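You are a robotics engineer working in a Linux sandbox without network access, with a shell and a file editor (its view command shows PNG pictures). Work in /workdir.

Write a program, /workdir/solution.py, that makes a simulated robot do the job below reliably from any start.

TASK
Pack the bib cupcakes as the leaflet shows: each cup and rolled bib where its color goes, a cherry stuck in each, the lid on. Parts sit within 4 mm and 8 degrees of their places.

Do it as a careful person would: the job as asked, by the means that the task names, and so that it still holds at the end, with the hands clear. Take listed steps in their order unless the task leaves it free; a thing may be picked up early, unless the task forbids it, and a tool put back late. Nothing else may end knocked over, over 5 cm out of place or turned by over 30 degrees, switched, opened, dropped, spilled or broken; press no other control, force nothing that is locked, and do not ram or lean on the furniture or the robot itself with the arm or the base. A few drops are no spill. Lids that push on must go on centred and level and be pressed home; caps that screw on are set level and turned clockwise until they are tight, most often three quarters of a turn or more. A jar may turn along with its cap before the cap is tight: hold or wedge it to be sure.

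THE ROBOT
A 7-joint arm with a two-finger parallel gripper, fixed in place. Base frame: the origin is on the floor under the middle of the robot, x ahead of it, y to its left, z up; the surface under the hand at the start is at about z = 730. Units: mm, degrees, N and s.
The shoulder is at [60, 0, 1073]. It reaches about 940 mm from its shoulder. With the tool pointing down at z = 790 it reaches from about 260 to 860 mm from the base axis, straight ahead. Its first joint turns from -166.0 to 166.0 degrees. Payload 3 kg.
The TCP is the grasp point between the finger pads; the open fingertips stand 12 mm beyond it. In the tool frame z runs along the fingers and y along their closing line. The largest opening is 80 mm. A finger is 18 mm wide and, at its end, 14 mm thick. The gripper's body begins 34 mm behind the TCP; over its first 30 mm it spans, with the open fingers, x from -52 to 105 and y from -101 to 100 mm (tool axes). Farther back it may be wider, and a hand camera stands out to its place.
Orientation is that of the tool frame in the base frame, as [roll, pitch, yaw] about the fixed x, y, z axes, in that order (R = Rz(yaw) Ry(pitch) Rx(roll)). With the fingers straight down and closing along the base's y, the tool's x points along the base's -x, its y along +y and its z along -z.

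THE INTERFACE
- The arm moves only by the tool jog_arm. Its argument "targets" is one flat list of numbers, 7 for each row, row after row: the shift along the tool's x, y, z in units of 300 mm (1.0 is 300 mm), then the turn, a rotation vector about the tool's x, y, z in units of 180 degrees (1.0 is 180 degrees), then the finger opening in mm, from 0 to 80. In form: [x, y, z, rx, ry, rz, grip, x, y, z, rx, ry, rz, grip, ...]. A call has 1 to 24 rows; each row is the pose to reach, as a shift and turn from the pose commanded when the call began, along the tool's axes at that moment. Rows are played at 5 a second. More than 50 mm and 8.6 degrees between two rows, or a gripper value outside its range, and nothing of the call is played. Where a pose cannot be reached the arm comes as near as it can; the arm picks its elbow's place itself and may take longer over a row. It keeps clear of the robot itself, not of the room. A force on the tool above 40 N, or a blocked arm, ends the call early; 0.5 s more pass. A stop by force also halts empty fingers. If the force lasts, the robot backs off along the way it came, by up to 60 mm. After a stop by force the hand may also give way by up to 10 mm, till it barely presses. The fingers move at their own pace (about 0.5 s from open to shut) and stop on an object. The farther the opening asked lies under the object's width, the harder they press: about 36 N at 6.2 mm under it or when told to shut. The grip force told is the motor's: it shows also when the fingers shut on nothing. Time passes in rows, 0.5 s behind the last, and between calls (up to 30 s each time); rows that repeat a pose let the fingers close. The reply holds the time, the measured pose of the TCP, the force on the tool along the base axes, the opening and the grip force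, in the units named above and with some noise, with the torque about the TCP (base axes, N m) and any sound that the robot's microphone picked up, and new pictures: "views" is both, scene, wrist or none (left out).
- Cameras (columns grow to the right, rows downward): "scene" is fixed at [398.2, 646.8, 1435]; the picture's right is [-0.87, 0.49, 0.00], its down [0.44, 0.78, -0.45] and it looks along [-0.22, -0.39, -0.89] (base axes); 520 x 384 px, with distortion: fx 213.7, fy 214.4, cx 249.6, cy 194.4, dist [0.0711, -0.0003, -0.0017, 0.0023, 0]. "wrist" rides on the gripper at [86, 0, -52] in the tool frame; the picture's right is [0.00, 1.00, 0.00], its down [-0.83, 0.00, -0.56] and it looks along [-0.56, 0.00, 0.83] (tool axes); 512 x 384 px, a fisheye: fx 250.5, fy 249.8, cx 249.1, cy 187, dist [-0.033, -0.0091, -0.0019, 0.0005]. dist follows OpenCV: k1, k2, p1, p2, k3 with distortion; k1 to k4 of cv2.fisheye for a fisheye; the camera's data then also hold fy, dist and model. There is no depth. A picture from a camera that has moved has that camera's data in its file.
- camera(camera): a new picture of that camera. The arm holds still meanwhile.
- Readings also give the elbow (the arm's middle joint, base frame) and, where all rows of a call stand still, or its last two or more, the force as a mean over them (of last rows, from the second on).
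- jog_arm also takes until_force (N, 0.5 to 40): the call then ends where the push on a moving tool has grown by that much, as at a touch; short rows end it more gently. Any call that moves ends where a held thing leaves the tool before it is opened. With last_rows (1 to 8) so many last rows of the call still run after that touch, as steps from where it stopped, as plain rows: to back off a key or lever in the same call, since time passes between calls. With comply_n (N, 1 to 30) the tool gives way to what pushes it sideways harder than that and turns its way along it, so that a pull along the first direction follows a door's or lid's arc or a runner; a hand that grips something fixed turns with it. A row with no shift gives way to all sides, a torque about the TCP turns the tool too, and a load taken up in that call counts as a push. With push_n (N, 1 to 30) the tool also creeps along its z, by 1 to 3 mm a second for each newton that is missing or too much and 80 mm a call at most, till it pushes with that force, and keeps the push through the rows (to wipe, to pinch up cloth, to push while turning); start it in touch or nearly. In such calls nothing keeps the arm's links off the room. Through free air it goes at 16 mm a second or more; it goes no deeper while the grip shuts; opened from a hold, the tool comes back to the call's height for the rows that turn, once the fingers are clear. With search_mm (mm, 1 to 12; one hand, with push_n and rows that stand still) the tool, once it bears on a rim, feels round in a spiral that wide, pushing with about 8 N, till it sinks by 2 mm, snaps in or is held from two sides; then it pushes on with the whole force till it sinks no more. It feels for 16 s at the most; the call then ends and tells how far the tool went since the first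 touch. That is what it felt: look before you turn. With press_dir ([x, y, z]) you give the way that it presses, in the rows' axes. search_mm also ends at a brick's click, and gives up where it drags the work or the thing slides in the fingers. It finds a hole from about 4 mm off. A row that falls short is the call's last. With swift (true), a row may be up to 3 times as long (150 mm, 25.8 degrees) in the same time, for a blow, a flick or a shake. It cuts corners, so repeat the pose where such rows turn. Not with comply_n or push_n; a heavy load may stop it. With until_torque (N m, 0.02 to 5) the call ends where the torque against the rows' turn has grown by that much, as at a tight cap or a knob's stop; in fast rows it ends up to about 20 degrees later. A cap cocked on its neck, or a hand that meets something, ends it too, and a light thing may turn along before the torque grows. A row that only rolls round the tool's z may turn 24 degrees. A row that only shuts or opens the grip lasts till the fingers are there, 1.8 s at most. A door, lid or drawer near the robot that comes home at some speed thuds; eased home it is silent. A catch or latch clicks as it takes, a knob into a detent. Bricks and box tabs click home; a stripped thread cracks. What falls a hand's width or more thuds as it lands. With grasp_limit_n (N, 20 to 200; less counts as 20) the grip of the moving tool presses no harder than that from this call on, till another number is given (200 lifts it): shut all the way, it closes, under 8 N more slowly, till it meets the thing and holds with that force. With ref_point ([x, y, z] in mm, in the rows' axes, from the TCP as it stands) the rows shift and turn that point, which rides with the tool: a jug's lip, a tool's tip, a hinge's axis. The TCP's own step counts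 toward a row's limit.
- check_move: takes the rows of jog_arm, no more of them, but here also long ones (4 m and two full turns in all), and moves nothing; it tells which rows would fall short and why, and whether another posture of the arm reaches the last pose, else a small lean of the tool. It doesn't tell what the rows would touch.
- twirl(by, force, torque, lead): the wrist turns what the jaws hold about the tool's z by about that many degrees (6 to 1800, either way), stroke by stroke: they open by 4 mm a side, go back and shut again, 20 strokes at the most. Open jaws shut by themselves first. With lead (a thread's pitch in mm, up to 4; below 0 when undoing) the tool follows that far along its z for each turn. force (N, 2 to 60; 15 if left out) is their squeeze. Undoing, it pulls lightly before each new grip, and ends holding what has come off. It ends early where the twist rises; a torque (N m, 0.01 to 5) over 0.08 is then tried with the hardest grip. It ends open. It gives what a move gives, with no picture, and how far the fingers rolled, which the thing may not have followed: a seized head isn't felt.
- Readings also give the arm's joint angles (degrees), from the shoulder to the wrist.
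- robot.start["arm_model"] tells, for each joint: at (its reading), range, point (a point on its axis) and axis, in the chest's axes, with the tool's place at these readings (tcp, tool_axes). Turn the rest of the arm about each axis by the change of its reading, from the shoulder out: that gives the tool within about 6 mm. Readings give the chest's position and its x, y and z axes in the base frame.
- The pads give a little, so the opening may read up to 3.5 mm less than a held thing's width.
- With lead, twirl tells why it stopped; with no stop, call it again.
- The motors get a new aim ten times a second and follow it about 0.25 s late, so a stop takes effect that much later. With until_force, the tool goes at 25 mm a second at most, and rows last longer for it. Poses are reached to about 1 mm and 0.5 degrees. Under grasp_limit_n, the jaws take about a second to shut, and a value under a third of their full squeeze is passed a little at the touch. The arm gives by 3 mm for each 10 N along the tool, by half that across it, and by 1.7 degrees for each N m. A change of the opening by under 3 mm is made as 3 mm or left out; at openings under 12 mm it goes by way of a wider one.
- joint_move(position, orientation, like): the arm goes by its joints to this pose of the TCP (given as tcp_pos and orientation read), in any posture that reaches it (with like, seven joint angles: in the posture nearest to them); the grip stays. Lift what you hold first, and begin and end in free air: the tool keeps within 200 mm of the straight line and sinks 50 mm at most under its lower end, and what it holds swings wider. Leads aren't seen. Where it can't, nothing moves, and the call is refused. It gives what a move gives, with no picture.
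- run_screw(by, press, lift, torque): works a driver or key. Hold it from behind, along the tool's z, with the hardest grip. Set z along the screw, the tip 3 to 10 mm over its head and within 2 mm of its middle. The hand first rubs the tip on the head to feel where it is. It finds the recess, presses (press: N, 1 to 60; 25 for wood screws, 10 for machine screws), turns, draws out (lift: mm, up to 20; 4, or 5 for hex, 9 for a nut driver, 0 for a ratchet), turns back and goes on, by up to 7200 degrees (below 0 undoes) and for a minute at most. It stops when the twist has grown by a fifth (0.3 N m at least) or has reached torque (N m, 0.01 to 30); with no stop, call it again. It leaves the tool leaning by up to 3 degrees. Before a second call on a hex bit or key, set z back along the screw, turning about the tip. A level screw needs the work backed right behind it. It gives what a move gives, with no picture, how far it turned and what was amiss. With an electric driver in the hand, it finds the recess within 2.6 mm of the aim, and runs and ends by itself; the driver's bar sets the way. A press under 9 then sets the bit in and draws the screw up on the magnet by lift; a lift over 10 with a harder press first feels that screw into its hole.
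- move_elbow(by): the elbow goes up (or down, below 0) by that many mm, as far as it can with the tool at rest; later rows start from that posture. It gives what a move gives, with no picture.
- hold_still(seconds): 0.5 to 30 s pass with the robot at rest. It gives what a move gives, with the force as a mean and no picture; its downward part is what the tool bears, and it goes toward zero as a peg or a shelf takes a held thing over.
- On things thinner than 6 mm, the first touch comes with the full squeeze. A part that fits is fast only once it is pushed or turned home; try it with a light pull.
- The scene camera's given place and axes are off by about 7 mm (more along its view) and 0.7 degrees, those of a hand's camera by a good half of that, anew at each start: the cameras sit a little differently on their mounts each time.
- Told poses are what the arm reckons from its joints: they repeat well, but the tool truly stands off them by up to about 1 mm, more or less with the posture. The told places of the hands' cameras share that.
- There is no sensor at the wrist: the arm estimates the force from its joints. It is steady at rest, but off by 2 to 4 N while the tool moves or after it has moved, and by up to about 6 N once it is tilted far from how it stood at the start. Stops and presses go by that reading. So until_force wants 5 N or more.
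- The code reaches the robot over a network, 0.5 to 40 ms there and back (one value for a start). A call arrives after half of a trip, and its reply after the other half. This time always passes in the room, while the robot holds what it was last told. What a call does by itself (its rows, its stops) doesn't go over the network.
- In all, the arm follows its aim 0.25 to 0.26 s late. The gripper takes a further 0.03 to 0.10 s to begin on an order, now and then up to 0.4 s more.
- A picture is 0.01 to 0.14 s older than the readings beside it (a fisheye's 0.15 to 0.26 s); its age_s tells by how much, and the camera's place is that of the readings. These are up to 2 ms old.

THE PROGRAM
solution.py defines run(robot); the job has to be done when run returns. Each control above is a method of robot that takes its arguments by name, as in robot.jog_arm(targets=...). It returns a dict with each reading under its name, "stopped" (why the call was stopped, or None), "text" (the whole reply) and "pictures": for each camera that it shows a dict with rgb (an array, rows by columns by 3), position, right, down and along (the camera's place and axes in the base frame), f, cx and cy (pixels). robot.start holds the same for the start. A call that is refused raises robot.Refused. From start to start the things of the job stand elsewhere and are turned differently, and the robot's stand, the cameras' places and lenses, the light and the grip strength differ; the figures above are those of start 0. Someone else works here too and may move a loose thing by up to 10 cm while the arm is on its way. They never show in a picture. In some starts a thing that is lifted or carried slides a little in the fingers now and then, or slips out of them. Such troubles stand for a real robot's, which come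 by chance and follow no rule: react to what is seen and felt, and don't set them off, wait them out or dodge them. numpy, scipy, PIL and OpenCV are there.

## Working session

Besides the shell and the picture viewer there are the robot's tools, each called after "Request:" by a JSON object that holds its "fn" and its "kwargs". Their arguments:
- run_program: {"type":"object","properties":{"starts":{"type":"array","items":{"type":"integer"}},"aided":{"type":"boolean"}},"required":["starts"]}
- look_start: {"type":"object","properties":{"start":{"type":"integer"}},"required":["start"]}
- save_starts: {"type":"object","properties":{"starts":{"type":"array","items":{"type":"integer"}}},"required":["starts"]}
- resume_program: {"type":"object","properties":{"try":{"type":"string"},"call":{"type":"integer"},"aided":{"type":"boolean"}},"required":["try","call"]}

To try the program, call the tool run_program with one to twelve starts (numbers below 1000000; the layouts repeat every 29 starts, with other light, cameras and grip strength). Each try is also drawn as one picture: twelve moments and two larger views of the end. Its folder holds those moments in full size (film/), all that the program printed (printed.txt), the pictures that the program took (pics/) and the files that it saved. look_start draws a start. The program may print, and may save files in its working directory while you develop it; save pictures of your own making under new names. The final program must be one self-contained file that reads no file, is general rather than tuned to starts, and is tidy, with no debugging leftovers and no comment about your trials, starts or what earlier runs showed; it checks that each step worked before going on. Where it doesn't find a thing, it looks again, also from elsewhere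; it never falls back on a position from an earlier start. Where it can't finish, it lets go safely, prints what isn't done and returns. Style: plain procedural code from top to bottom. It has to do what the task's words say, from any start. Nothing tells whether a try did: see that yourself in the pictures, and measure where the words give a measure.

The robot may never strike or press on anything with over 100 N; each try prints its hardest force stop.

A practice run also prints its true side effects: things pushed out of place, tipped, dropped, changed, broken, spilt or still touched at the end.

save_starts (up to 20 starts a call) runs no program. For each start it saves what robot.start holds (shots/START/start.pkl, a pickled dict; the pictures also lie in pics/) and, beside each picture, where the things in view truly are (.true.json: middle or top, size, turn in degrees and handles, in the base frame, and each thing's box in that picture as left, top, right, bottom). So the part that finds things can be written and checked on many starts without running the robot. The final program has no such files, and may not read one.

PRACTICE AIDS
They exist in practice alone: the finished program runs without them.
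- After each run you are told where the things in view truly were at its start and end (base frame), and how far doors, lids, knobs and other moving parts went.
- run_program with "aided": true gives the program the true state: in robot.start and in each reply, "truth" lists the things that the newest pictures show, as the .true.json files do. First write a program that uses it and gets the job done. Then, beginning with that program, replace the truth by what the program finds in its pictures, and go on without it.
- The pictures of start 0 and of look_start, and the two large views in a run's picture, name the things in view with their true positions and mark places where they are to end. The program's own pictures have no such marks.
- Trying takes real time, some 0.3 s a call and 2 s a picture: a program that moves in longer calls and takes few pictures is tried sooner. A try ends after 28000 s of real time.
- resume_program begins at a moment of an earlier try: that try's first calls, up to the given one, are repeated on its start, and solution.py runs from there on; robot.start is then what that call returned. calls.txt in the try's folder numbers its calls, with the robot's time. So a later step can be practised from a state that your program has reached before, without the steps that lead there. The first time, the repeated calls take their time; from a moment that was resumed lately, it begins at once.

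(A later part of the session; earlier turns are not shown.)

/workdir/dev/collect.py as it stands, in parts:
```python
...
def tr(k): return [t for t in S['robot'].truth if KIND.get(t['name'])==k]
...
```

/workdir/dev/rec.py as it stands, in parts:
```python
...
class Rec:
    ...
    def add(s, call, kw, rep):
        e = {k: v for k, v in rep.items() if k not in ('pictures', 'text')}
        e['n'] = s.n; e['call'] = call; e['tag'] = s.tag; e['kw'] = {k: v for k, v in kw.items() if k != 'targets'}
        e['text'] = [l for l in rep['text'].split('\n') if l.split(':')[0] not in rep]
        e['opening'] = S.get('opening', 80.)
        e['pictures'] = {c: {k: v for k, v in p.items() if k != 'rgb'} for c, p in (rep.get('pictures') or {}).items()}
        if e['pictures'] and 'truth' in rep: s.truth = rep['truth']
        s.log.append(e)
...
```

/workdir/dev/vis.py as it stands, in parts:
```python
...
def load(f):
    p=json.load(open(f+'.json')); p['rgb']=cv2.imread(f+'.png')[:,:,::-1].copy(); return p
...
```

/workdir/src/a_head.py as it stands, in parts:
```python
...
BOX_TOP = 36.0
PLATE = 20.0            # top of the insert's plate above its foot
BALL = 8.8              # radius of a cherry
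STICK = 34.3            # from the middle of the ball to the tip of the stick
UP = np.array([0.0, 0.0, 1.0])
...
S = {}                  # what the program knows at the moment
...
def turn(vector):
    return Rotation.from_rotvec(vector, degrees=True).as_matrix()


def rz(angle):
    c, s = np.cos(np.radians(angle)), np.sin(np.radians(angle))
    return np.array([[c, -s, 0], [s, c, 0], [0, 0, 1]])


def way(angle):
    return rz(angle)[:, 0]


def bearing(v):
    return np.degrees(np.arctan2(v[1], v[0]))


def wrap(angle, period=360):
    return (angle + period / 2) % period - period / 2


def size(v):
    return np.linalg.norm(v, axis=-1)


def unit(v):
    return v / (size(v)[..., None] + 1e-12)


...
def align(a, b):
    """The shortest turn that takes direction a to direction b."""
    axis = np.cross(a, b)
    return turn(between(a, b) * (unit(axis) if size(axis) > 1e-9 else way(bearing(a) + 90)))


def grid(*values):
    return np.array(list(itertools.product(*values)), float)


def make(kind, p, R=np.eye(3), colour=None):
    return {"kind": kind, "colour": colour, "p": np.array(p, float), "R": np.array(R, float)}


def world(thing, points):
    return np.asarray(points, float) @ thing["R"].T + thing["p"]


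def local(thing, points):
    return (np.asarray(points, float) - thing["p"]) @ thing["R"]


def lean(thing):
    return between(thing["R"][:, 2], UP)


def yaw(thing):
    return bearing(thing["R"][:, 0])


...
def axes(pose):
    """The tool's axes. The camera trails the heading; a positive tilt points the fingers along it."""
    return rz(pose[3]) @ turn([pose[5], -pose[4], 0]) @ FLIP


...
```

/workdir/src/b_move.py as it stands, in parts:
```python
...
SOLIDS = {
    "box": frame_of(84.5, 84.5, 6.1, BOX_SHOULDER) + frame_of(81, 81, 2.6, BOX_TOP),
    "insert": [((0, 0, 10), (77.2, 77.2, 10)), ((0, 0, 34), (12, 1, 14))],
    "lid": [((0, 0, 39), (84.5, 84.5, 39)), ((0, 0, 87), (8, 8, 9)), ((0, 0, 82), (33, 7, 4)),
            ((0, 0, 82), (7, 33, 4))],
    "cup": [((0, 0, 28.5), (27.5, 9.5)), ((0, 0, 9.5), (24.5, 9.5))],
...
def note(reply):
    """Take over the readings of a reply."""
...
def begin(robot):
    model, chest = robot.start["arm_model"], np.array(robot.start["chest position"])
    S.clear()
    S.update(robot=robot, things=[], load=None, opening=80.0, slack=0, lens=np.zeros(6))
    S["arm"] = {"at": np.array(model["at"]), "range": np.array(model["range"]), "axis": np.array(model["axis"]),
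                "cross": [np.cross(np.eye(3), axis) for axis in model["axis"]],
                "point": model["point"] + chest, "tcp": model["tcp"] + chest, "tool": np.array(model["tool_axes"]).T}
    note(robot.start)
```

```bash
cd /workdir; cat > src/c_see.py <<'EOF'

# ---------------------------------------------------------------- pictures

# Colours as log(red / green), log(blue / green) and log brightness, all against the white table: middle, spread.
COLOURS = {
    "white": ((0.02, -0.01, -0.3), (0.035, 0.04, 0.5)), "tray": ((-0.05, 0.13, -0.9), (0.035, 0.045, 0.5)),
    "blue": ((-0.20, 0.27, -0.8), (0.06, 0.07, 0.5)), "green": ((-0.26, -0.10, -0.7), (0.06, 0.05, 0.5)),
    "yellow": ((0.125, -0.62, -0.6), (0.05, 0.15, 0.5)), "pink": ((0.33, 0.04, -0.6), (0.09, 0.05, 0.5)),
    "red": ((1.0, 0.2, -1.2), (0.25, 0.15, 0.6)), "brown": ((0.35, -0.22, -1.8), (0.12, 0.11, 0.5)),
    "wood": ((0.24, -0.38, -0.7), (0.05, 0.1, 0.4)), "mint": ((-0.12, -0.04, -0.7), (0.05, 0.04, 0.5)),
}


def lens_of(view):
    """Place and axes of the camera, with the measured error of its mount."""
    return view["p"] + view["R"] @ S["lens"][:3], view["R"] @ turn(S["lens"][3:])


def bend(view, angle):
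    k = view["dist"]
    return angle * (1 + k[0] * angle ** 2 + k[1] * angle ** 4 + k[2] * angle ** 6 + k[3] * angle ** 8)


def project(view, points):
    p, R = lens_of(view)
    q = (points - p) @ R
    out = size(q[..., :2]) + 1e-9
    return view["c"] + view["f"] * q[..., :2] * (bend(view, np.minimum(np.arctan2(out, q[..., 2]), 1.5)) / out)[..., None]


def ray(view, pixel):
    q = (np.asarray(pixel, float) - view["c"]) / view["f"]
    angles = np.linspace(0, 1.5, 600)
    angle = np.interp(size(q), bend(view, angles), angles)
    return lens_of(view)[1] @ np.r_[unit(q) * np.sin(angle), np.cos(angle)]


def sample(image, pixels):
    """Values of an image at these places; 0 outside of it."""
    flat = pixels.reshape(-1, 2).astype(np.float32)
    padded = np.zeros((-(-max(len(flat), 1) // 512) * 512, 2), np.float32)
    padded[:len(flat)] = flat
    values = cv2.remap(image, padded.reshape(-1, 512, 2), None, cv2.INTER_LINEAR)
    return values.reshape(-1, *image.shape[2:])[:len(flat)].reshape(pixels.shape[:-1] + image.shape[2:])


def open_part(view):
    """The part of the picture that the hand does not cover."""
    height, width = view["rgb"].shape[:2]
    mask = np.zeros((height, width), np.uint8)
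    cv2.circle(mask, (width // 2, height // 2), width // 2 - 6, 1, -1)
    mask[[0, 1, -2, -1]] = 0
    y = np.linspace(-110, 110, 23)
    body = project(view, world(view["tool"], np.c_[0 * y + 23, y, 0 * y - 33]))
    cv2.fillPoly(mask, [np.vstack([body, [[body[-1, 0], 999], [body[0, 0], 999]]]).round().astype(np.int32)], 0)
    pad = 1.0 if S["calibrated"] else 6.0
    outline = [(12.3, 0, 14.2), (-6, 0, 15), (-20, 2, 28), (-36, 2, 40)]
    for side in -1, 1:
        for pair in zip(outline, outline[1:]):
            points = np.vstack([grid([-9 - pad, 9 + pad], side * (view["width"] / 2 + np.array([inner - pad, outer + pad])),
                                     [z + pad]) for z, inner, outer in pair])
            hull = cv2.convexHull(project(view, world(view["tool"], points)).round().astype(np.int32))
            cv2.fillConvexPoly(mask, hull, 0)
    return mask.astype(np.float32)


def view_of(picture):
    view = {"rgb": cv2.GaussianBlur(picture["rgb"].astype(np.float32), (0, 0), 0.7),
            "p": np.array(picture["position"]), "R": np.array([picture[k] for k in ("right", "down", "along")]).T,
            "f": np.array([picture["f"], picture["fy"]]), "c": np.array([picture["cx"], picture["cy"]]),
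            "dist": picture["dist"], "tool": make("tool", S["pose"][:3], axes(S["pose"])), "width": S["width"]}
    view["open"] = open_part(view)
    return view


def look():
    return view_of(S["robot"].camera(camera="wrist")["pictures"]["wrist"])


def tones(rgb):
    log = np.log(rgb + 6)
    return np.stack([log[..., 0] - log[..., 1], log[..., 2] - log[..., 1], np.log(rgb.mean(-1) + 6)], -1)


def balance(views):
    """Take the bright table as white."""
    pixels = np.vstack([view["rgb"][view["open"] > 0] for view in views])
    bright = pixels[pixels.mean(1) >= np.percentile(pixels.mean(1), 60)]
    unclipped = bright[bright.max(1) <= max(245, np.percentile(bright.max(1), 20))]
    S["white"] = np.r_[np.median(tones(unclipped), 0)[:2], np.median(tones(bright)[:, 2])].astype(np.float32)


def shade(view, colour):
    """How much each pixel looks like a colour, from 0 to 1; "light" is the log brightness."""
    if "light" not in view:
        tone = tones(cv2.GaussianBlur(view["rgb"], (0, 0), 0.6)) - S["white"]
        odds = {key: np.exp(-0.5 * (((tone - np.float32(middle)) / np.float32(spread)) ** 2).sum(-1) ** 0.75)
                for key, (middle, spread) in COLOURS.items()}
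        total = sum(odds.values()) + 0.003
        view.update({key: value / total for key, value in odds.items()}, light=np.log(view["rgb"].mean(-1) + 6))
    return view[colour]


# ---------------------------------------------------------------- fitting the edges of a thing

PROFILES = {"cup": [(21, 0), (27, 38)], "bib": [(19, 0), (24, 42), (23, 47), (19, 52), (12, 55), (5, 56)],
            "cherry": [(BALL * np.cos(a), BALL * np.sin(a)) for a in np.radians(np.arange(-85, 90, 10))]}


def line(a, b, outward, colour, count):
    """Edge points from a to b: places, directions along and across the edge, and the colour on the inner side."""
    a, b = np.array(a, float), np.array(b, float)
    points = a + (b - a) * ((np.arange(count) + 0.5) / count)[:, None]
    return points, np.tile(unit(b - a), (count, 1)), np.tile(np.array(outward, float), (count, 1)), colour


def ring(middle, radius, sign, colour, count):
    across = np.array([way(a) for a in np.arange(count) * 360 / count])
    return middle + radius * across, np.cross(UP, across), sign * across, colour


def four_times(parts):
    return [(*(a @ rz(angle).T for a in part[:3]), part[3]) for angle in range(0, 360, 90) for part in parts]


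def silhouette(kind, eye, colour, count):
    points = np.vstack([ring(UP * z, r, 1, colour, 48)[0] for r, z in PROFILES[kind]])
    middle = points.mean(0)
    q = (points - eye) @ align(UP, middle - eye)
    hull = points[cv2.convexHull((100 * q[:, :2] / q[:, 2:]).astype(np.float32), returnPoints=False)[:, 0]]
    hull = np.vstack([hull, hull[:1]])
    run = np.r_[0, np.cumsum(size(np.diff(unit(hull - eye), axis=0)))]
    points = np.stack([np.interp(np.arange(count) * run[-1] / count, run, hull[:, i]) for i in range(3)], -1)
    rays = unit(points - eye)
    along = unit(np.roll(rays, 1, 0) - np.roll(rays, -1, 0))
    across = np.cross(along, rays)
    return points, along, across * np.sign((across * (points - middle)).sum()), colour


def edges(thing, eye):
    """The edges of a thing in its own frame, as seen from a place in that frame."""
    kind = thing["kind"]
    if kind == "insert":
        return four_times([line((-74, -77.2, PLATE), (74, -77.2, PLATE), (0, -1, 0), "yellow", 30),
                           ring(np.array([40.5, 40.5, PLATE]), 26.1, -1, "yellow", 40)])
    if kind == "box":
        return four_times([line((-76, -78.4, BOX_TOP), (76, -78.4, BOX_TOP), (0, 1, 0), "light", 24),
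                           line((-79, -81, BOX_TOP), (79, -81, BOX_TOP), (0, -1, 0), "light", 24),
                           line((-82, -84.5, 0), (82, -84.5, 0), (0, -1, -1), "pink", 24)])
    if kind == "lid":
        return four_times([line((s * 6, -37, 78), (s * 6, -83, 78), (s, 0, 0), "red", 14) for s in (-1, 1)]
                          + [line((s * 6, -84.8, 4), (s * 6, -84.8, 74), (s, 0, 0), "red", 14) for s in (-1, 1)])
    parts = [silhouette(kind, eye, thing["colour"], 36 if kind == "cherry" else 90)]
    if kind == "cherry":
        side = unit(np.cross(UP, eye))
        parts += [line(s * side * 1.75 - UP * (BALL + 2), s * side * 1.75 - UP * (STICK - 1), s * side, "wood", 12)
                  for s in (-1, 1)]
    return parts


def hidden(thing, points, eye, inset):
    """Which points a thing hides from the eye."""
    start, step = local(thing, points), (eye - points) @ thing["R"] + 1e-9
    covered = np.zeros(len(points), bool)
    for middle, half in SOLIDS[thing["kind"]]:
        o, half = start - middle, np.array(half) - inset
        if len(half) == 2:
            a, b, c = (step[:, :2] ** 2).sum(1), (o * step)[:, :2].sum(1), (o[:, :2] ** 2).sum(1) - half[0] ** 2
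            root = np.sqrt(np.maximum(b * b - a * c, 0))
            one = np.c_[(-b - root) / a, (-half[1] - o[:, 2]) / step[:, 2]]
            two = np.c_[(-b + root) / a, (half[1] - o[:, 2]) / step[:, 2]]
        else:
            one, two = (-half - o) / step, (half - o) / step
        covered |= np.maximum(np.minimum(one, two).max(1), 0) < np.minimum(np.maximum(one, two).min(1), 1)
    return covered


def in_sight(view, points, thing=None):
    eye = lens_of(view)[0]
    seen = sample(view["open"], project(view, points)) > 0.99
    for other in S["things"] + view.get("held", []):
        if other is not thing and other["kind"] not in ("lid", "leaflet", "tray") and seen.any():
            seen &= ~hidden(other, points + 1.5 * unit(eye - points), eye, 0.0)
    return seen


def find_edges(view, thing, reach):
    """Search across each visible edge point. Gives points, image normals, pixel offsets (nan for none), pixels per mm."""
    eye = lens_of(view)[0]
    parts = edges(thing, local(thing, eye))
    points = world(thing, np.vstack([part[0] for part in parts]))
    along, across = (np.vstack([part[i] for part in parts]) @ thing["R"].T for i in (1, 2))
    colours = np.concatenate([[part[3]] * len(part[0]) for part in parts])
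    seen = in_sight(view, points, thing)
    if thing["kind"] in ("box", "insert"):
        seen &= ~hidden(thing, points, eye, 0.3)
    if thing["kind"] == "insert":
        seen &= (across * unit(eye - points)).sum(1) < 0.1
    if thing["kind"] == "cherry":
        seen &= (colours == "red") | (size(np.cross(thing["p"] - points, unit(eye - points))) > BALL + 0.5)
    points, along, across, colours = points[seen], along[seen], across[seen], colours[seen]
    pixels = project(view, points)
    normal = unit(project(view, points + 0.1 * along) - pixels)[:, ::-1] * [1, -1]
    normal *= np.sign((normal * (project(view, points + 0.1 * across) - pixels)).sum(1))[:, None]
    scale = view["f"][0] / size(points - eye)
    if not len(points):
        return points, normal, scale, scale
    limit = np.maximum(reach * scale, 1.6)
    s = np.arange(-int(2 * limit.max()) - 6, int(2 * limit.max()) + 7) / 2
    where = pixels[:, None] + normal[:, None] * s[:, None]
    free = sample(view["open"], where) > 0.99
    rgb = sample(view["rgb"], where)
    change = size(np.roll(rgb, 1, 1) - np.roll(rgb, -1, 1))
    match = np.zeros(change.shape)
    for colour in set(colours):
        value = sample(shade(view, colour), where[colours == colour])
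        if colour == "light":
            match[colours == colour] = np.clip(12 * (np.roll(value, 2, 1) - np.roll(value, -2, 1)), 0, 1)
        else:
            match[colours == colour] = np.roll(value, 4, 1) - np.roll(value, -4, 1)
    before, after = np.roll(change, 1, 1), np.roll(change, -1, 1)
    good = (change >= before) & (change >= after) & (change > 3) & (match > 0.3) & (abs(s) <= limit[:, None]) \
        & np.roll(free, 3, 1) & np.roll(free, -3, 1)
    score = good * match * np.sqrt(change) * (1.3 - abs(s) / limit[:, None])
    best = np.arange(len(points)), score.argmax(1)
    offset = s[best[1]] + 0.25 * (before - after)[best] / np.minimum((before + after - 2 * change)[best], -1e-6)
    return points, normal, np.where(score[best] > 0, offset, np.nan), scale


def fit(thing, views, spread, reach=8.0, lens=False):
    """Move a thing until its edges match the pictures; spread is how far it may be off in x, y, z and about them.

    With lens, the camera's mount is fitted too. Returns the share of the visible edge points that match.
    """
    prior = 1 / np.r_[spread, [8, 8, 8, 1, 1, 1] if lens else []] ** 2
    total, share = np.zeros(len(prior)), 0.0
    for near in np.geomspace(reach, 1.2, 7).tolist() + [1.2] * 2:
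        rows, misses, weights, matched = [], [], [], []
        pivot = world(thing, SOLIDS[thing["kind"]][0][0]) if thing["kind"] != "box" else thing["p"]
        for view in views:
            points, normal, offset, scale = find_edges(view, thing, near)
            matched += list(abs(offset) < np.maximum(1.0 * scale, 0.8))
            points, normal, offset, scale = (a[np.isfinite(offset)] for a in (points, normal, offset, scale))
            pixels, columns = project(view, points), []
            for step in list(np.eye(3)) + [np.cross(axis, points - pivot) * np.pi / 180 for axis in np.eye(3)]:
                columns.append(project(view, points + 0.01 * step) - pixels)
            for step in np.eye(6) if lens else []:
                S["lens"] += 0.01 * step
                columns.append(project(view, points) - pixels)
                S["lens"] -= 0.01 * step
            rows.append((np.array(columns) * normal).sum(-1).T * 100)
            misses.append(offset)
            weights.append(1 / (1 + (offset / np.maximum(0.35 * near * scale, 0.5)) ** 2))
        rows, misses, weights = np.vstack(rows), np.concatenate(misses), np.concatenate(weights)
        if len(misses) < 8:
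            return 0.0
        change = np.linalg.solve(rows.T * weights @ rows + np.diag(prior), rows.T * weights @ misses - prior * total)
        total += change
        thing["p"] = pivot + change[:3] + turn(change[3:6]) @ (thing["p"] - pivot)
        thing["R"] = turn(change[3:6]) @ thing["R"]
        if lens:
            S["lens"] += change[6:]
        share = np.sum(matched) / max(len(matched), 20)
    return share

EOF
sed -i 's/slack=0, lens=np.zeros(6))/slack=0, lens=np.zeros(6), calibrated=False)/' src/b_move.py
cat > dev/off.py <<'EOF'
# offline helpers: load recorded runs as views
import sys,os,glob,pickle,json,time,numpy as np,cv2
np.set_printoptions(suppress=True,precision=1,linewidth=170)
src=''.join(open(f).read() for f in sorted(glob.glob('/workdir/src/*.py'))); open('/workdir/dev/sol.py','w').write(src)
sys.path.insert(0,'/workdir/dev')
import sol; from sol import *
KIND={'cupcake box':'box','card insert':'insert','clear lid':'lid','baking cup':'cup','rolled bib':'bib','felt cherry pick':'cherry','bib tray':'tray','bib cupcake leaflet':'leaflet'}
class Fake: pass
def open_run(d):
    L=pickle.load(open(d+'/log.pkl','rb')); R=Fake(); R.start=L[0]; begin(R)
    files=sorted(glob.glob(d+'/pics/*_wrist.png'),key=lambda f:int(os.path.basename(f).split('_')[0])); E=[]; last=None
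    for e in L:
        if 'orientation' in e: last=e
        if 'wrist' in e['pictures']: e['last']=last; e['file']=files[len(E)] if len(E)<len(files) else None; E.append(e)
    return E
def get(e):
    note(e['last']); p=dict(e['pictures']['wrist']); p['rgb']=cv2.imread(e['file'])[:,:,::-1]
    v=view_of(p); v['truth']=e.get('truth',[]); v['tag']=e['tag']; v['raw']=p['rgb']; return v
def from_truth(t):
    k=KIND.get(t['name']); c=np.array(t['centre'],float); R=rz(t['yaw'])
    if k=='cherry':
        if t['tilt']<20: return make(k,c+UP*12.6,colour='red')
        R=R@turn([t['tilt'],0,0]); return make(k,np.r_[(c+R[:,2]*12.7)[:2],743.7],R,'red')
    if k: return make(k,c-UP*{'box':18,'insert':24,'lid':48,'cup':19,'bib':28,'tray':9,'leaflet':0}[k],R)
def truth(v,k=None): return [x for x in map(from_truth,v['truth']) if x and (k is None or x['kind']==k)]
def canvas(v,sc=2,gam=.8): return cv2.resize((255*(v['raw'][:,:,::-1]/255.)**gam).astype(np.uint8),None,fx=sc,fy=sc,interpolation=cv2.INTER_CUBIC)
def dots(im,uv,col,sc=2,r=0):
    for u in uv:
        x,y=np.round((u+.5)*sc-.5).astype(int); cv2.circle(im,(int(x),int(y)),r,col,-1)
def show(im,v,t,sc=2,r=1):
    P,n,o,s=find_edges(v,t,1.2); uv=project(v,P); ok=abs(o)<np.maximum(s,.8)
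    dots(im,uv[ok],(0,255,0),sc,r); dots(im,uv[~ok],(255,0,255),sc,r)
def tile(ims,cols,out='/workdir/dev/a.png'):
    H=max(i.shape[0] for i in ims);W=max(i.shape[1] for i in ims)
    ims=[cv2.copyMakeBorder(i,0,H-i.shape[0],0,W-i.shape[1],0) for i in ims]
    while len(ims)%cols: ims.append(np.zeros_like(ims[0]))
    cv2.imwrite(out,np.vstack([np.hstack(ims[i:i+cols]) for i in range(0,len(ims),cols)]))
RUNS=sorted(glob.glob('/workdir/runs/01[12]_*'))
CAL=pickle.load(open('/workdir/dev/cal.pkl','rb')) if os.path.exists('/workdir/dev/cal.pkl') else {}
def prep(d,cal=True):
    E=open_run(d)
    if cal: S['lens']=CAL[d].copy(); S['calibrated']=True
    V=[get(e) for e in E]; balance([v for v in V if v['tag']=='survey']); return V
EOF
cat > dev/p1.py <<'EOF'
from off import *
ims=[]
for d in RUNS:
    V=prep(d,False); W=[v for v in V if v['tag']=='insert']; t0=truth(W[0],'insert')[0]; t=dict(t0); t0=dict(t0); T=time.time()
    q=fit(t,W,[20,20,10,3,3,10],12,True); q=fit(t,W,[20,20,10,3,3,10],3,True); CAL[d]=S['lens'].copy()
    print(d[-7:],'%.2f'%q,S['lens'][:3],(S['lens'][3:]).round(2).tolist(),'err',t['p']-t0['p'],'lean %.1f'%lean(t),'%.1f'%wrap(yaw(t)-yaw(t0)),S['white'].round(2).tolist(),'%.1fs'%(time.time()-T))
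    S['calibrated']=True; v=W[0]; v['open']=open_part(v); im=canvas(v,1); show(im,v,t,1,0)
    im[cv2.Canny((v['open']*255).astype(np.uint8),50,100)>0]=(255,255,0); ims.append(im[::-1,::-1])
pickle.dump(CAL,open('/workdir/dev/cal.pkl','wb')); tile(ims[:6],3)
EOF
cd dev; python p1.py
```

```text
start29 0.99 [ 2.7 -1.7  8.9] [0.34, -0.65, 0.85] err [-1.7 -0.3 -2.6] lean 0.5 -0.7 [0.0, -0.03999999910593033, 5.349999904632568] 0.3s
start30 1.00 [ 1.1  0.2 -1.5] [0.04, -0.05, 0.58] err [-0.1 -1.2 -0.2] lean 2.0 -0.8 [-0.03999999910593033, -0.009999999776482582, 5.269999980926514] 0.3s
start31 1.00 [-0.9  2.6  8.7] [0.53, 0.15, 0.18] err [-0.8  0.5 -1.9] lean 0.3 -0.7 [-0.009999999776482582, -0.05000000074505806, 5.139999866485596] 0.3s
start34 0.99 [ 0.2  4.7 -6.1] [0.05, 0.31, 0.39] err [ 0.4  0.6 -0.4] lean 0.1 -0.4 [0.07999999821186066, -0.14000000059604645, 4.909999847412109] 0.3s
start35 0.98 [2.2 0.1 4.2] [0.63, -0.27, 0.15] err [ 0.2 -0.4 -0.6] lean 0.3 -0.0 [0.029999999329447746, -0.09000000357627869, 5.409999847412109] 0.3s
start36 1.00 [ 3.2 -3.5 -3.1] [-0.01, -0.51, 0.26] err [-0.5  0.9  0. ] lean 0.6 -1.1 [0.09000000357627869, -0.10999999940395355, 5.360000133514404] 0.4s
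start38 0.99 [-2.8 -0.8 -2.8] [-0.45, -0.37, 0.7] err [-0.4 -0.3 -1. ] lean 1.6 -0.2 [0.019999999552965164, 0.0, 5.510000228881836] 0.3s
start40 1.00 [-3.3  4.9 -4.9] [0.02, -0.26, 0.59] err [1.3 0.9 1.1] lean 0.2 0.0 [0.029999999329447746, -0.05000000074505806, 5.440000057220459] 0.3s
start42 1.00 [-1.5  0.2 -0.2] [-0.27, 0.14, 0.02] err [0.  0.3 0.1] lean 2.0 -0.3 [0.07000000029802322, -0.11999999731779099, 5.28000020980835] 0.4s
start44 0.97 [ 3.   1.  -4.1] [-0.01, 0.24, 0.22] err [ 0.1 -0.5  0.4] lean 0.0 -0.5 [0.019999999552965164, -0.07999999821186066, 5.349999904632568] 0.3s
start48 1.00 [3.  3.5 0.9] [0.11, -0.26, 1.19] err [-0.9  0.3 -2.4] lean 0.3 -1.3 [0.09000000357627869, -0.11999999731779099, 5.400000095367432] 0.3s
start51 1.00 [ 2.8 -0.1 -2.3] [0.15, -0.29, 0.64] err [-0.6 -0.1  0.5] lean 0.3 -0.6 [0.03999999910593033, -0.07999999821186066, 5.260000228881836] 0.3s
start55 1.00 [-1.6 -0.1 -0.2] [-0.14, -0.23, 0.48] err [ 0.3 -0.7  0.4] lean 0.2 -0.5 [0.029999999329447746, -0.10999999940395355, 5.21999979019165] 0.3s
```

View /workdir/dev/a.png

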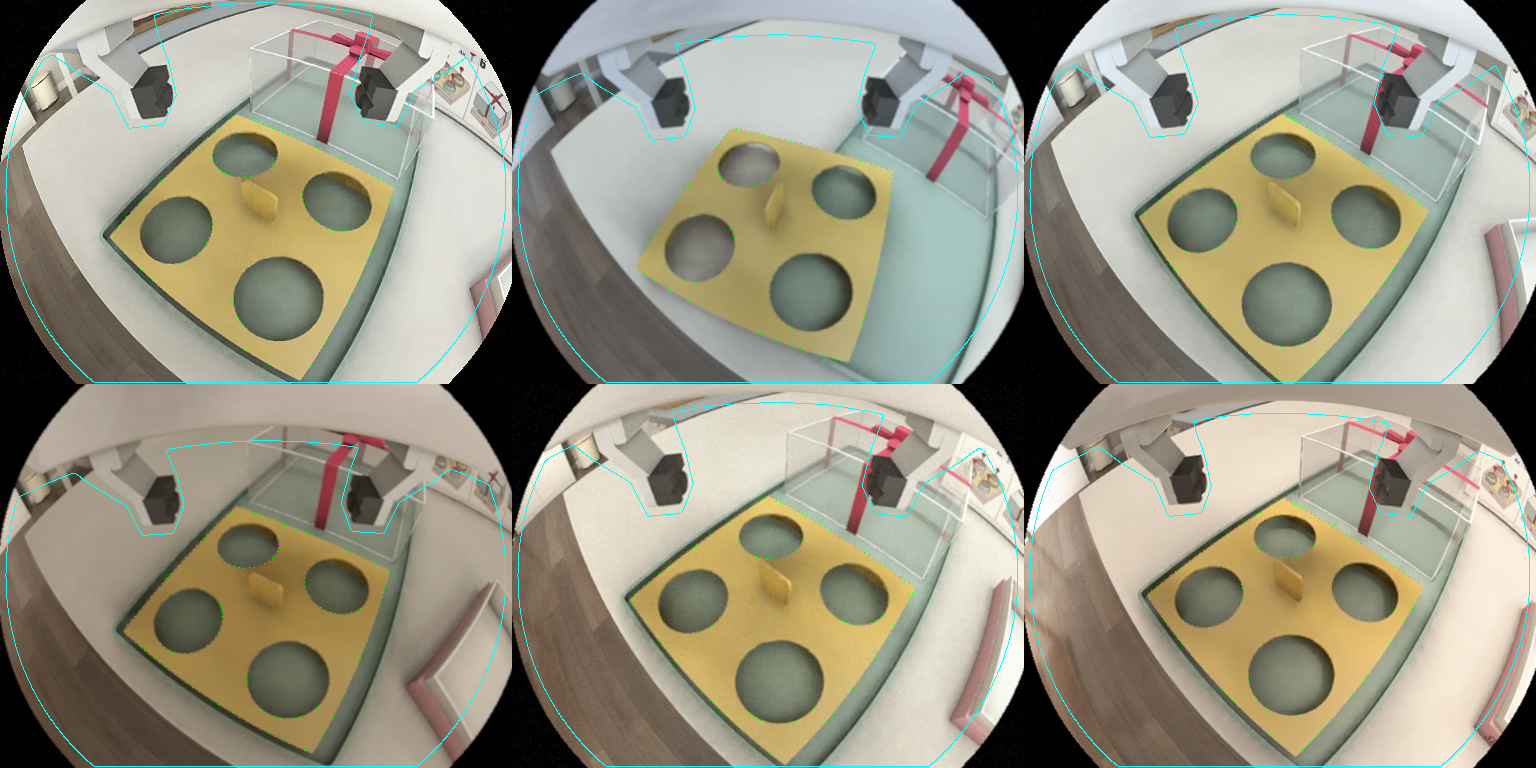

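```bash
cd /workdir/dev; cat > p1.py <<'EOF'
from off import *
ims=[]
for d in RUNS:
    V=prep(d,False); W=[v for v in V if v['tag'] in('insert','survey','lid')]; t0=truth(W[4],'insert')[0]; t=dict(t0); t0=dict(t0); T=time.time()
    q=fit(t,W,[20,20,10,3,3,10],12,True); q=fit(t,W,[20,20,10,3,3,10],3,True); CAL[d]=S['lens'].copy()
    print(d[-7:],'%.2f'%q,S['lens'][:3],(S['lens'][3:]).round(2).tolist(),'err',t['p']-t0['p'],'lean %.1f'%lean(t),'%.1f'%wrap(yaw(t)-yaw(t0)))
    S['calibrated']=True
    # rectify the front face of both fingers, median over the views
    Y,Z=np.meshgrid(np.arange(32,64,.125),np.arange(-14,18,.125)); o=[]
    for s in(-1,1):
        o.append(np.median([sample(v['raw'].astype(np.float32),project(v,world(v['tool'],np.dstack([9+0*Y,s*Y,Z])))) for v in V[1:12]],0))
    im=np.hstack([o[0][:,::-1],o[1]]); im=(255*(im[:,:,::-1]/255)**.6).astype(np.uint8)
    for y in(40,49.3,54.2): im[::4,int((y-32)*8)+256]=(0,255,0); im[::4,255-int((y-32)*8)]=(0,255,0)
    for z in(-6,9,12.3): im[int((z+14)*8),::4]=(0,255,0)
    ims.append(im)
pickle.dump(CAL,open('/workdir/dev/cal.pkl','wb')); tile(ims[:12],3)
EOF
python p1.py
```

```text
start29 0.94 [ 1.2 -1.8  7.5] [0.08, -0.15, -0.13] err [-1.5 -0.2 -0.9] lean 0.4 0.3
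start30 0.98 [ 0.6 -0.1 -1.5] [-0.09, 0.09, 0.2] err [-0.  -1.1 -0.2] lean 2.1 -0.4
start31 0.96 [-1.8  3.   8.5] [0.62, 0.44, -0.2] err [-0.7  0.7 -1.7] lean 0.2 -0.2
start34 0.94 [-0.1  5.2 -6.9] [0.07, 0.41, -0.11] err [0.6 0.7 0.6] lean 0.1 0.0
start35 0.95 [ 1.8 -0.3  4.3] [0.48, -0.14, -0.24] err [ 0.3 -0.3 -0.7] lean 0.1 0.4
start36 0.97 [ 1.5 -3.5 -3.2] [-0.06, 0.0, -0.68] err [-0.1  1.   0.2] lean 0.2 -0.1
start38 0.96 [-3.7 -0.8 -3. ] [-0.52, -0.09, -0.08] err [-0.2 -0.  -0.6] lean 1.8 0.7
start40 0.97 [-4.   5.2 -4.9] [0.1, -0.05, 0.44] err [1.3 0.9 1.2] lean 0.1 0.3
start42 0.99 [-1.4  0.4 -0.2] [-0.19, 0.1, 0.15] err [-0.   0.3  0. ] lean 1.9 -0.4
start44 0.96 [ 2.8  0.9 -3.9] [-0.01, 0.3, 0.12] err [ 0.  -0.4  0.3] lean 0.0 -0.4
start48 0.97 [1.6 3.5 1.1] [0.12, 0.19, 0.09] err [-0.5  0.5 -2.4] lean 0.1 -0.2
start51 0.96 [ 2.9  0.7 -2.7] [0.33, -0.31, 0.35] err [-0.5 -0.   0.9] lean 0.2 -0.3
start55 0.98 [-1.8 -0.5 -0.4] [-0.31, -0.18, 0.16] err [ 0.4 -0.6  0.7] lean 0.1 -0.2
```

View /workdir/dev/a.png

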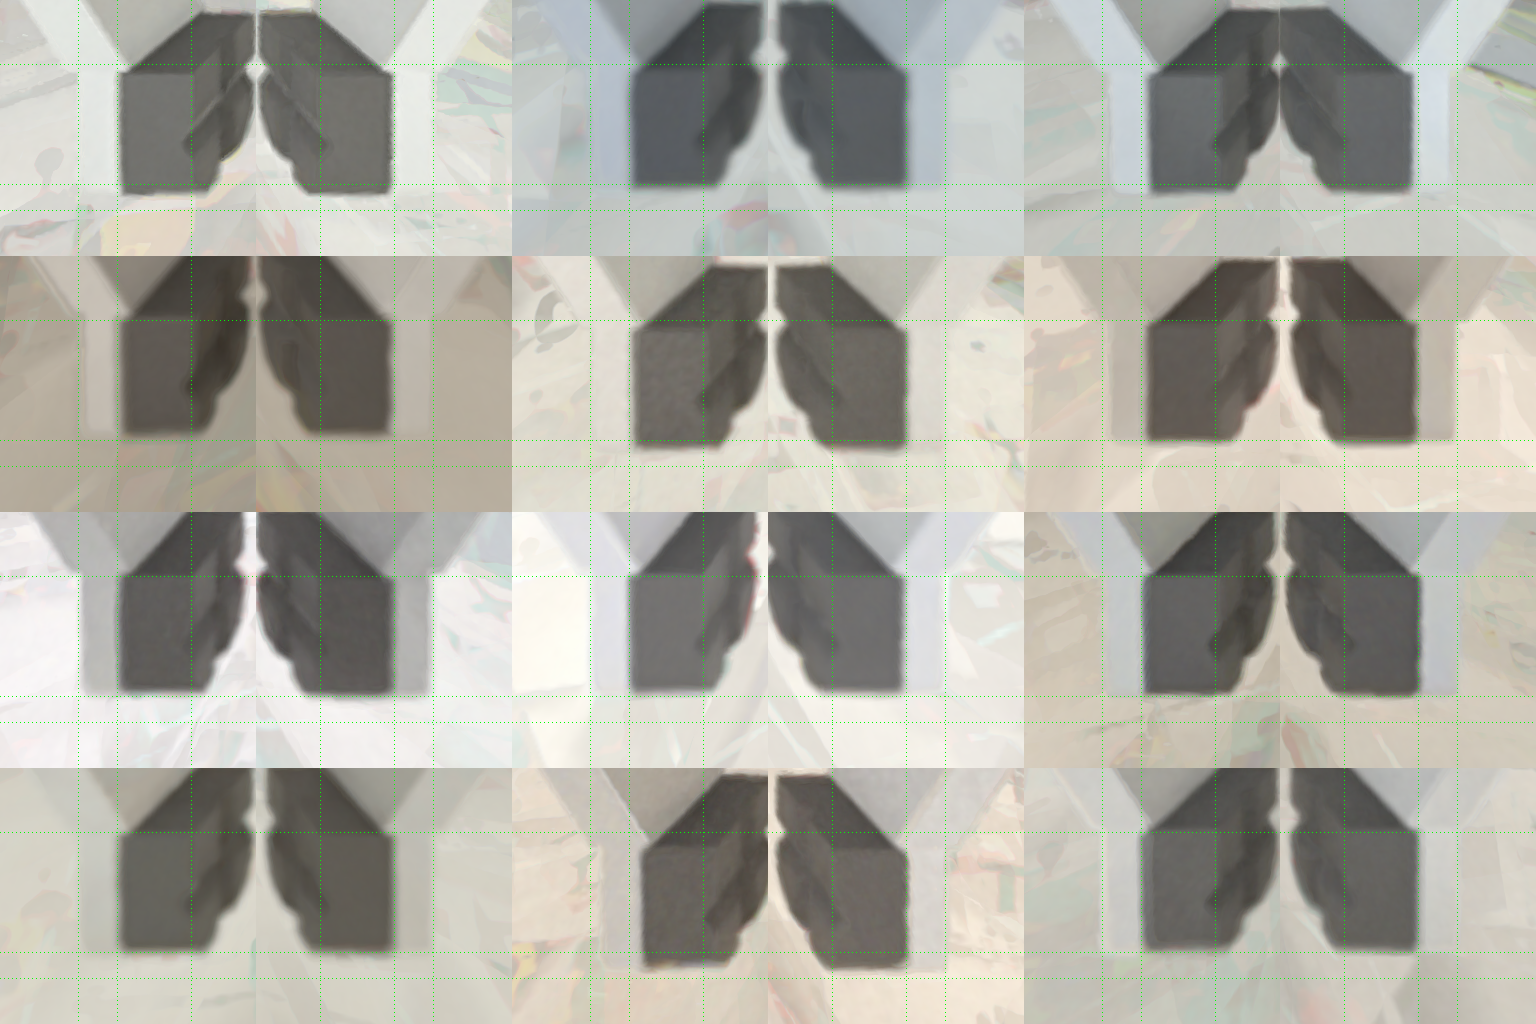

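```bash
cd /workdir; python - <<'EOF'
s=open('src/c_see.py').read()
s=s.replace('''    kind = thing["kind"]
    if kind == "insert":''','''    kind = thing["kind"]
    if kind == "tool":
        return [line((9, s * 48.9, -4), (9, s * 48.9, 8), (0, -s, 0), "light", 12) for s in (-1, 1)] + \\
               [line((9, s * 41, 9.1), (9, s * 48, 9.1), (0, 0, -1), "light", 12) for s in (-1, 1)]
    if kind == "insert":''')
s=s.replace('''    seen = in_sight(view, points, thing)
    if thing["kind"] in ("box"''','''    own = thing is view["tool"]
    seen = in_sight(view, points, thing) | own
    if thing["kind"] in ("box"''')
s=s.replace('''free = sample(view["open"], where) > 0.99
    rgb''','''free = (sample(view["open"], where) > 0.99) | own
    rgb''')
s=s.replace('''def fit(thing, views, spread, reach=8.0, lens=False):''','''def fit(thing, views, spread, reach=8.0, lens=False, pads=False):''')
s=s.replace('''With lens, the camera's mount is fitted too. Returns the share of the visible edge points that match.''','''With lens, the camera's mount is fitted too; with pads, the open fingers help with that.
    Returns the share of the visible edge points that match.''')
s=s.replace('''        for view in views:
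            points, normal, offset, scale = find_edges(view, thing, near)
''','''        for view, shape in [(v, thing) for v in views] + [(v, v["tool"]) for v in views if pads]:
            points, normal, offset, scale = find_edges(view, shape, near)
''')
s=s.replace('''columns.append(project(view, points + 0.01 * step) - pixels)''','''columns.append(project(view, points + 0.01 * step * (shape is thing)) - pixels)''')
s=s.replace('''weights.append(1 / (1 + (offset''','''weights.append((1 if shape is thing else 3) / (1 + (offset''')
open('src/c_see.py','w').write(s)
EOF
cd dev; cat > p1.py <<'EOF'
from off import *
ims=[]; C={}
for d in RUNS:
    V=prep(d,False); W=[v for v in V if v['tag'] in('insert','survey')]; t0=truth(W[4],'insert')[0]; t=dict(t0); t0=dict(t0); T=time.time()
    q=fit(t,W,[20,20,10,3,3,10],12,True); q=fit(t,W,[20,20,10,3,3,10],4,True,True); CAL[d]=S['lens'].copy()
    print(d[-7:],'%.2f'%q,S['lens'][:3],(S['lens'][3:]).round(2).tolist(),'err',t['p']-t0['p'],'lean %.1f'%lean(t),'%.1f'%wrap(yaw(t)-yaw(t0)),np.nanmedian(abs(find_edges(W[0],W[0]['tool'],2)[2])).round(2))
    S['calibrated']=True
    for v in V[5:]:
        v['open']=open_part(v); S['things']=[x for x in truth(v)]; tn=tones(cv2.GaussianBlur(v['rgb'],(0,0),.6))-S['white']; eye=lens_of(v)[0]
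        for x in S['things']:
            if size(x['p']-eye)>300: continue
            k=x['kind']; r=np.random.rand(60,3)*2-1
            P={'cup':lambda:np.c_[r[:,:2]*16,0*r[:,0]+38],'bib':lambda:r*[12,12,20]+[0,0,28],'cherry':lambda:r*3.5,'insert':lambda:np.c_[r[:,0]*70,r[:,1]*10,0*r[:,0]+20],
               'lid':lambda:np.c_[r[:,0]*70,r[:,1]*3,0*r[:,0]+78],'tray':lambda:np.c_[r[:,0]*115,r[:,1]*170,0*r[:,0]+5],
               'box':lambda:np.c_[r[:,0]*75,0*r[:,0]+84.5,r[:,1]*6+10]@rz(90*round(wrap(bearing(local(x,eye))-90)/90)).T}.get(k)
            if P is None: continue
            P=world(x,P()); ok=in_sight(v,P,x)
            if k=='box' and abs(local(x,eye)[:2]).max()<120: continue
            if ok.sum()<20: continue
            val=sample(tn,project(v,P[ok])); m=np.median(val,0)
            if k=='cup': k='white' if m[0]<.1 else 'brown'
            if k=='bib': k='bib '+min(('blue','green','yellow','pink'),key=lambda c:size(m[:2]-COLOURS[c][0][:2]))
            C.setdefault(k,[]).append(val)
            if k=='cherry' and lean(x)>45 and size(x['p']-eye)<190:
                t=dict(x); S['things']=[y for y in S['things'] if y is not x]
                if fit(t,[v],[3,3,1,1,1,5],3)>.6: C.setdefault('stick',[]).append(sample(tn,project(v,world(t,grid([0],[0],range(-30,-14))))))
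            if k=='tray':
                P=world(x,grid(np.array([-84,-26,32,90])-6,[135-7],[19])); ok=in_sight(v,P)
                C.setdefault('holder',[]).append(sample(tn,project(v,P[ok])))
pickle.dump(CAL,open('/workdir/dev/cal.pkl','wb'))
np.set_printoptions(precision=2)
plot=np.full((800,1200,3),255,np.uint8)
for k in np.arange(-2,2.1,.2):
    cv2.line(plot,(int(300+k*600),0),(int(300+k*600),900),(220,220,220)); cv2.putText(plot,'%.1f'%k,(int(300+k*600),12),0,.4,0)
    cv2.line(plot,(0,int(280-k*500)),(1200,int(280-k*500)),(220,220,220)); cv2.putText(plot,'%.1f'%k,(0,int(280-k*500)),0,.4,0)
cols={'white':(150,150,150),'brown':(20,50,100),'bib blue':(255,100,0),'bib green':(0,160,0),'bib yellow':(0,200,200),'bib pink':(200,120,255),'cherry':(0,0,200),'insert':(0,140,255),'lid':(150,0,200),'tray':(100,50,50),'box':(255,0,255),'stick':(0,0,0),'holder':(255,255,0)}
for k,v in C.items():
    v=np.vstack(v); print(k,len(v),*np.percentile(v,[3,50,97],0).T)
    for a,b,l in v[np.random.randint(len(v),size=2500)]: cv2.circle(plot,(int(300+a*600),int(280-b*500)),0,cols[k])
cv2.imwrite('a.png',plot); pickle.dump(C,open('col.pkl','wb'))
EOF
python p1.py
```

```text
start29 0.94 [ 1.3 -1.   6.7] [0.13, -0.14, -0.14] err [-1.6 -0.3 -0.2] lean 0.4 0.4 0.6
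start30 0.99 [ 0.6  0.7 -1.3] [0.11, 0.09, 0.28] err [-0.  -1.  -0.3] lean 2.1 -0.5 0.57
start31 0.97 [-1.9  3.3  7.2] [0.53, 0.41, -0.2] err [-0.5  0.5 -0.1] lean 0.3 -0.3 0.12
start34 0.94 [-0.1  4.9 -6.2] [0.06, 0.41, -0.12] err [ 0.5  0.7 -0.2] lean 0.0 0.1 0.47
start35 0.95 [1.6 0.5 3.7] [0.59, -0.13, -0.21] err [ 0.4 -0.3  0. ] lean 0.2 0.4 0.36
start36 0.96 [ 1.2 -3.5 -3.5] [-0.09, 0.06, -0.65] err [-0.1  0.9  0.6] lean 0.5 -0.0 0.21
start38 0.97 [-3.5 -0.8 -2.7] [-0.43, -0.12, 0.08] err [-0.3 -0.1 -1.1] lean 1.8 0.5 0.27
start40 0.99 [-3.9  5.  -4. ] [0.16, -0.06, 0.43] err [1.3 1.1 0.2] lean 0.2 0.3 0.4
start42 0.99 [-1.7  0.9  0.5] [-0.03, 0.15, 0.21] err [-0.1  0.4 -0.4] lean 1.8 -0.4 0.62
start44 0.97 [ 2.8  1.2 -3.5] [0.09, 0.3, 0.18] err [-0.  -0.4 -0. ] lean 0.2 -0.5 0.38
start48 0.97 [ 0.9  4.4 -0.8] [0.11, 0.26, 0.2] err [-0.3 -0.  -0.3] lean 0.1 -0.2 0.87
start51 0.96 [ 2.6  1.  -1.9] [0.45, -0.24, 0.35] err [-0.6  0.1  0.1] lean 0.3 -0.3 0.33
start55 0.97 [-1.6  0.2  0.4] [-0.06, -0.21, 0.26] err [ 0.2 -0.5 -0.1] lean 0.3 -0.3 0.22
insert 3101 [0.12 0.15 0.26] [-0.81 -0.56 -0.43] [-0.9  -0.35 -0.08]
lid 1560 [0.71 0.97 1.17] [0.19 0.3  0.4 ] [-1.23 -0.71 -0.45]
box 3367 [0.24 0.3  0.39] [-0.    0.03  0.12] [-1.28 -0.83 -0.3 ]
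bib yellow 4427 [0.08 0.12 0.16] [-0.68 -0.58 -0.41] [-1.39 -0.64 -0.22]
white 8907 [-0.02  0.01  0.03] [-0.05 -0.01  0.02] [-1.39 -0.77 -0.36]
brown 6593 [0.11 0.34 0.47] [-0.33 -0.21 -0.01] [-2.81 -1.89 -1.23]
bib green 3225 [-0.36 -0.27 -0.19] [-0.18 -0.11 -0.04] [-1.52 -0.8  -0.32]
bib pink 5051 [0.29 0.37 0.51] [-0.02  0.02  0.08] [-1.34 -0.74 -0.31]
cherry 17258 [0.97 1.19 1.33] [0.07 0.15 0.2 ] [-1.83 -1.26 -0.83]
bib blue 5023 [-0.26 -0.21 -0.15] [0.19 0.26 0.32] [-1.38 -0.8  -0.33]
tray 2351 [-0.06 -0.04  0.18] [-0.27  0.1   0.13] [-1.52 -0.71 -0.31]
holder 234 [0.09 0.17 0.22] [-0.4  -0.32 -0.19] [-1.15 -0.38 -0.01]
stick 1104 [0.13 0.16 0.21] [-0.32 -0.25 -0.2 ] [-1.22 -0.81 -0.41]
```

View /workdir/dev/a.png

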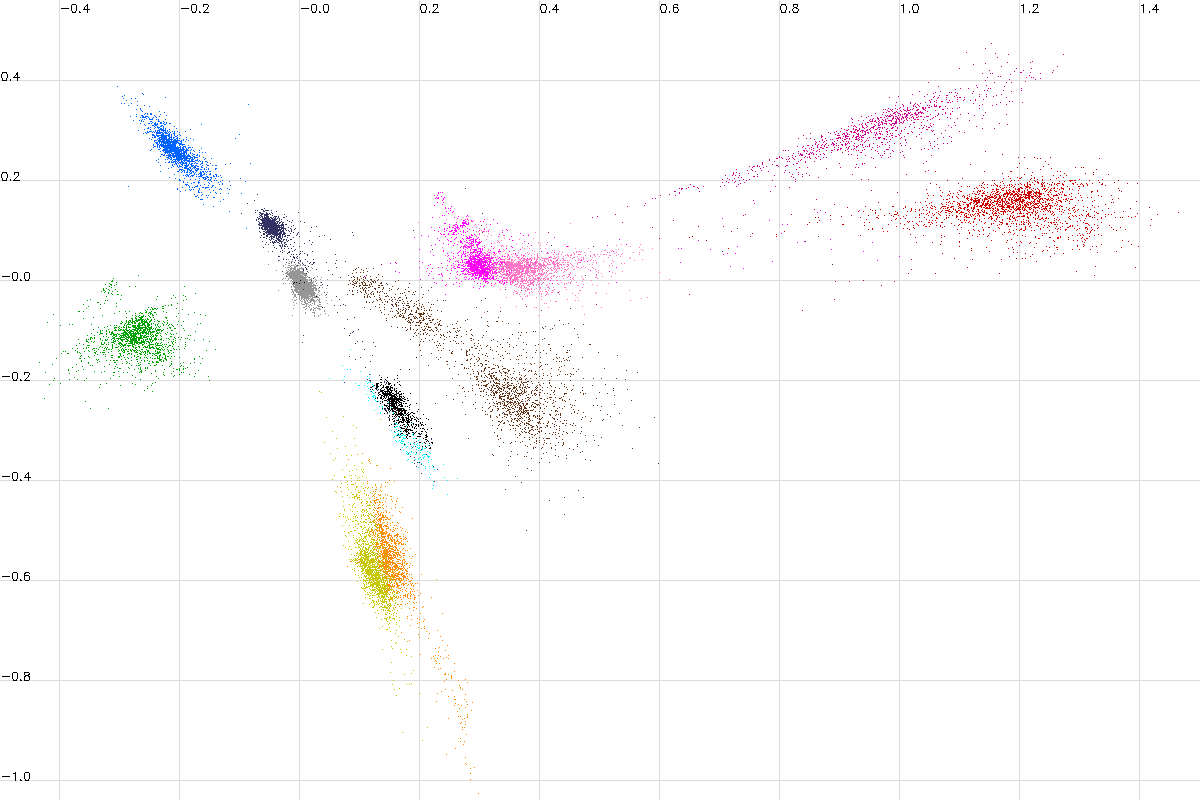

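```bash
cd /workdir/dev; cat > p2.py <<'EOF'
from off import *
from scipy.optimize import minimize
LT={'30':(721,616,-49),'31':(684,717,-44),'34':(689,826,-32),'42':(687,683,-43),'48':(994,130,-94),'55':(614,824,-53),'29':(609,794,-45)}
ims=[]
def rect(v,t,X,Y):
    uv=project(v,world(t,np.dstack([X,Y,0*X]))); return sample(v['raw'].astype(np.float32),uv),sample(v['open'],uv)
for d in RUNS:
    V=prep(d); tr=[t for v in V for t in v['truth'] if 'leaflet' in t['name']]
    k=d[-2:]
    if tr: x,y,a=*tr[0]['centre'][:2],tr[0]['yaw']
    elif k in LT: x,y,a=LT[k]
    else: print('none',k); continue
    W=[v for v in V if v['tag'] in('survey','leaflet')]
    X,Y=np.meshgrid(np.arange(-200,200,3.),np.arange(20,280,3.))
    mk=lambda z:make('leaflet',[x,y,730]+rz(a)[:,1]*z[0],rz(a)@turn([z[1],0,0]))
    def cost(z):
        I=[rect(v,mk(z),X,Y) for v in W]; G=[cv2.GaussianBlur(i.mean(2),(0,0),1)-cv2.GaussianBlur(i.mean(2),(0,0),4) for i,m in I]; M=[cv2.erode(m,np.ones((7,7)))>.99 for i,m in I]
        return -sum((G[i]*G[j])[M[i]&M[j]].sum() for i in range(len(W)) for j in range(i))/1e6
    z=min(([u,w] for u in range(-120,-50,8) for w in range(48,76,4)),key=cost); z=minimize(cost,z,method='Nelder-Mead',options={'xatol':.3,'fatol':.01}).x
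    tray=[t for v in V for t in truth(v,'tray')][0]; box=[t for v in V for t in truth(v,'box')][0]; lf=mk(z)
    print(k,z,tr[0]['size'] if tr else '', 'in tray frame',local(tray,lf['p']),wrap(a-yaw(tray)),'box',(box['p']-lf['p'])@rz(a))
    X,Y=np.meshgrid(np.arange(-230,230,.9),np.arange(325,-15,-.9)); im=rect(W[-1],lf,X,Y)[0]; ims.append((255*(im[:,:,::-1]/im.max())**1.2).astype(np.uint8))
tile(ims[:12],3)
EOF
python p2.py
```

```text
29 [-122.    52.4]  in tray frame [-330.9  184.9    0. ] 0.0 box [  47.4 -239.3    0. ]
30 [-107.   57.] [420.0, 193.0, 265.0] in tray frame [-231.   200.7    0. ] -2.0 box [ -46.1 -217.3    0. ]
31 [-99.6  58.6] [420.0, 193.0, 265.0] in tray frame [-221.7  205.9    0. ] 1.0 box [-100.7 -238.1    0. ]
34 [-133.3   40.6]  in tray frame [-267.   206.7    0. ] 13.0 box [-127.6 -268.3    0. ]
35 [-101.1   58.5] [420.0, 193.0, 265.0] in tray frame [-304.8  193.7    0. ] 0.0 box [  -4.2 -222.7    0. ]
36 [-104.3   58.5] [420.0, 193.0, 265.0] in tray frame [-280.5  222.8    0. ] 3.0 box [ -11.2 -261.6    0. ]
38 [-104.3   57.2] [420.0, 193.0, 265.0] in tray frame [-276.1  190.6    0. ] 1.0 box [ -45.4 -188.4    0. ]
40 [-103.    56.8] [420.0, 193.0, 265.0] in tray frame [-272.2  217.6    0. ] 6.0 box [ -58.4 -222.7    0. ]
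42 [-92.7  61.4] [420.0, 193.0, 265.0] in tray frame [-322.8  241.9    0. ] 3.0 box [  10.4 -216.1    0. ]
44 [-103.9   57.9] [420.0, 193.0, 265.0] in tray frame [-281.7  216.4    0. ] 1.0 box [ -80.4 -167.     0. ]
48 [-104.5   58.3] [420.0, 193.0, 265.0] in tray frame [-332.3  212.8    0. ] -4.0 box [  55.6 -174.3    0. ]
51 [-105.6   57.7] [420.0, 193.0, 265.0] in tray frame [-330.2  228.6    0. ] -5.0 box [  45.9 -248.9    0. ]
55 [-103.6   58.3] [420.0, 193.0, 265.0] in tray frame [-319.2  244.6    0. ] -8.0 box [  87.2 -262.6    0. ]
```

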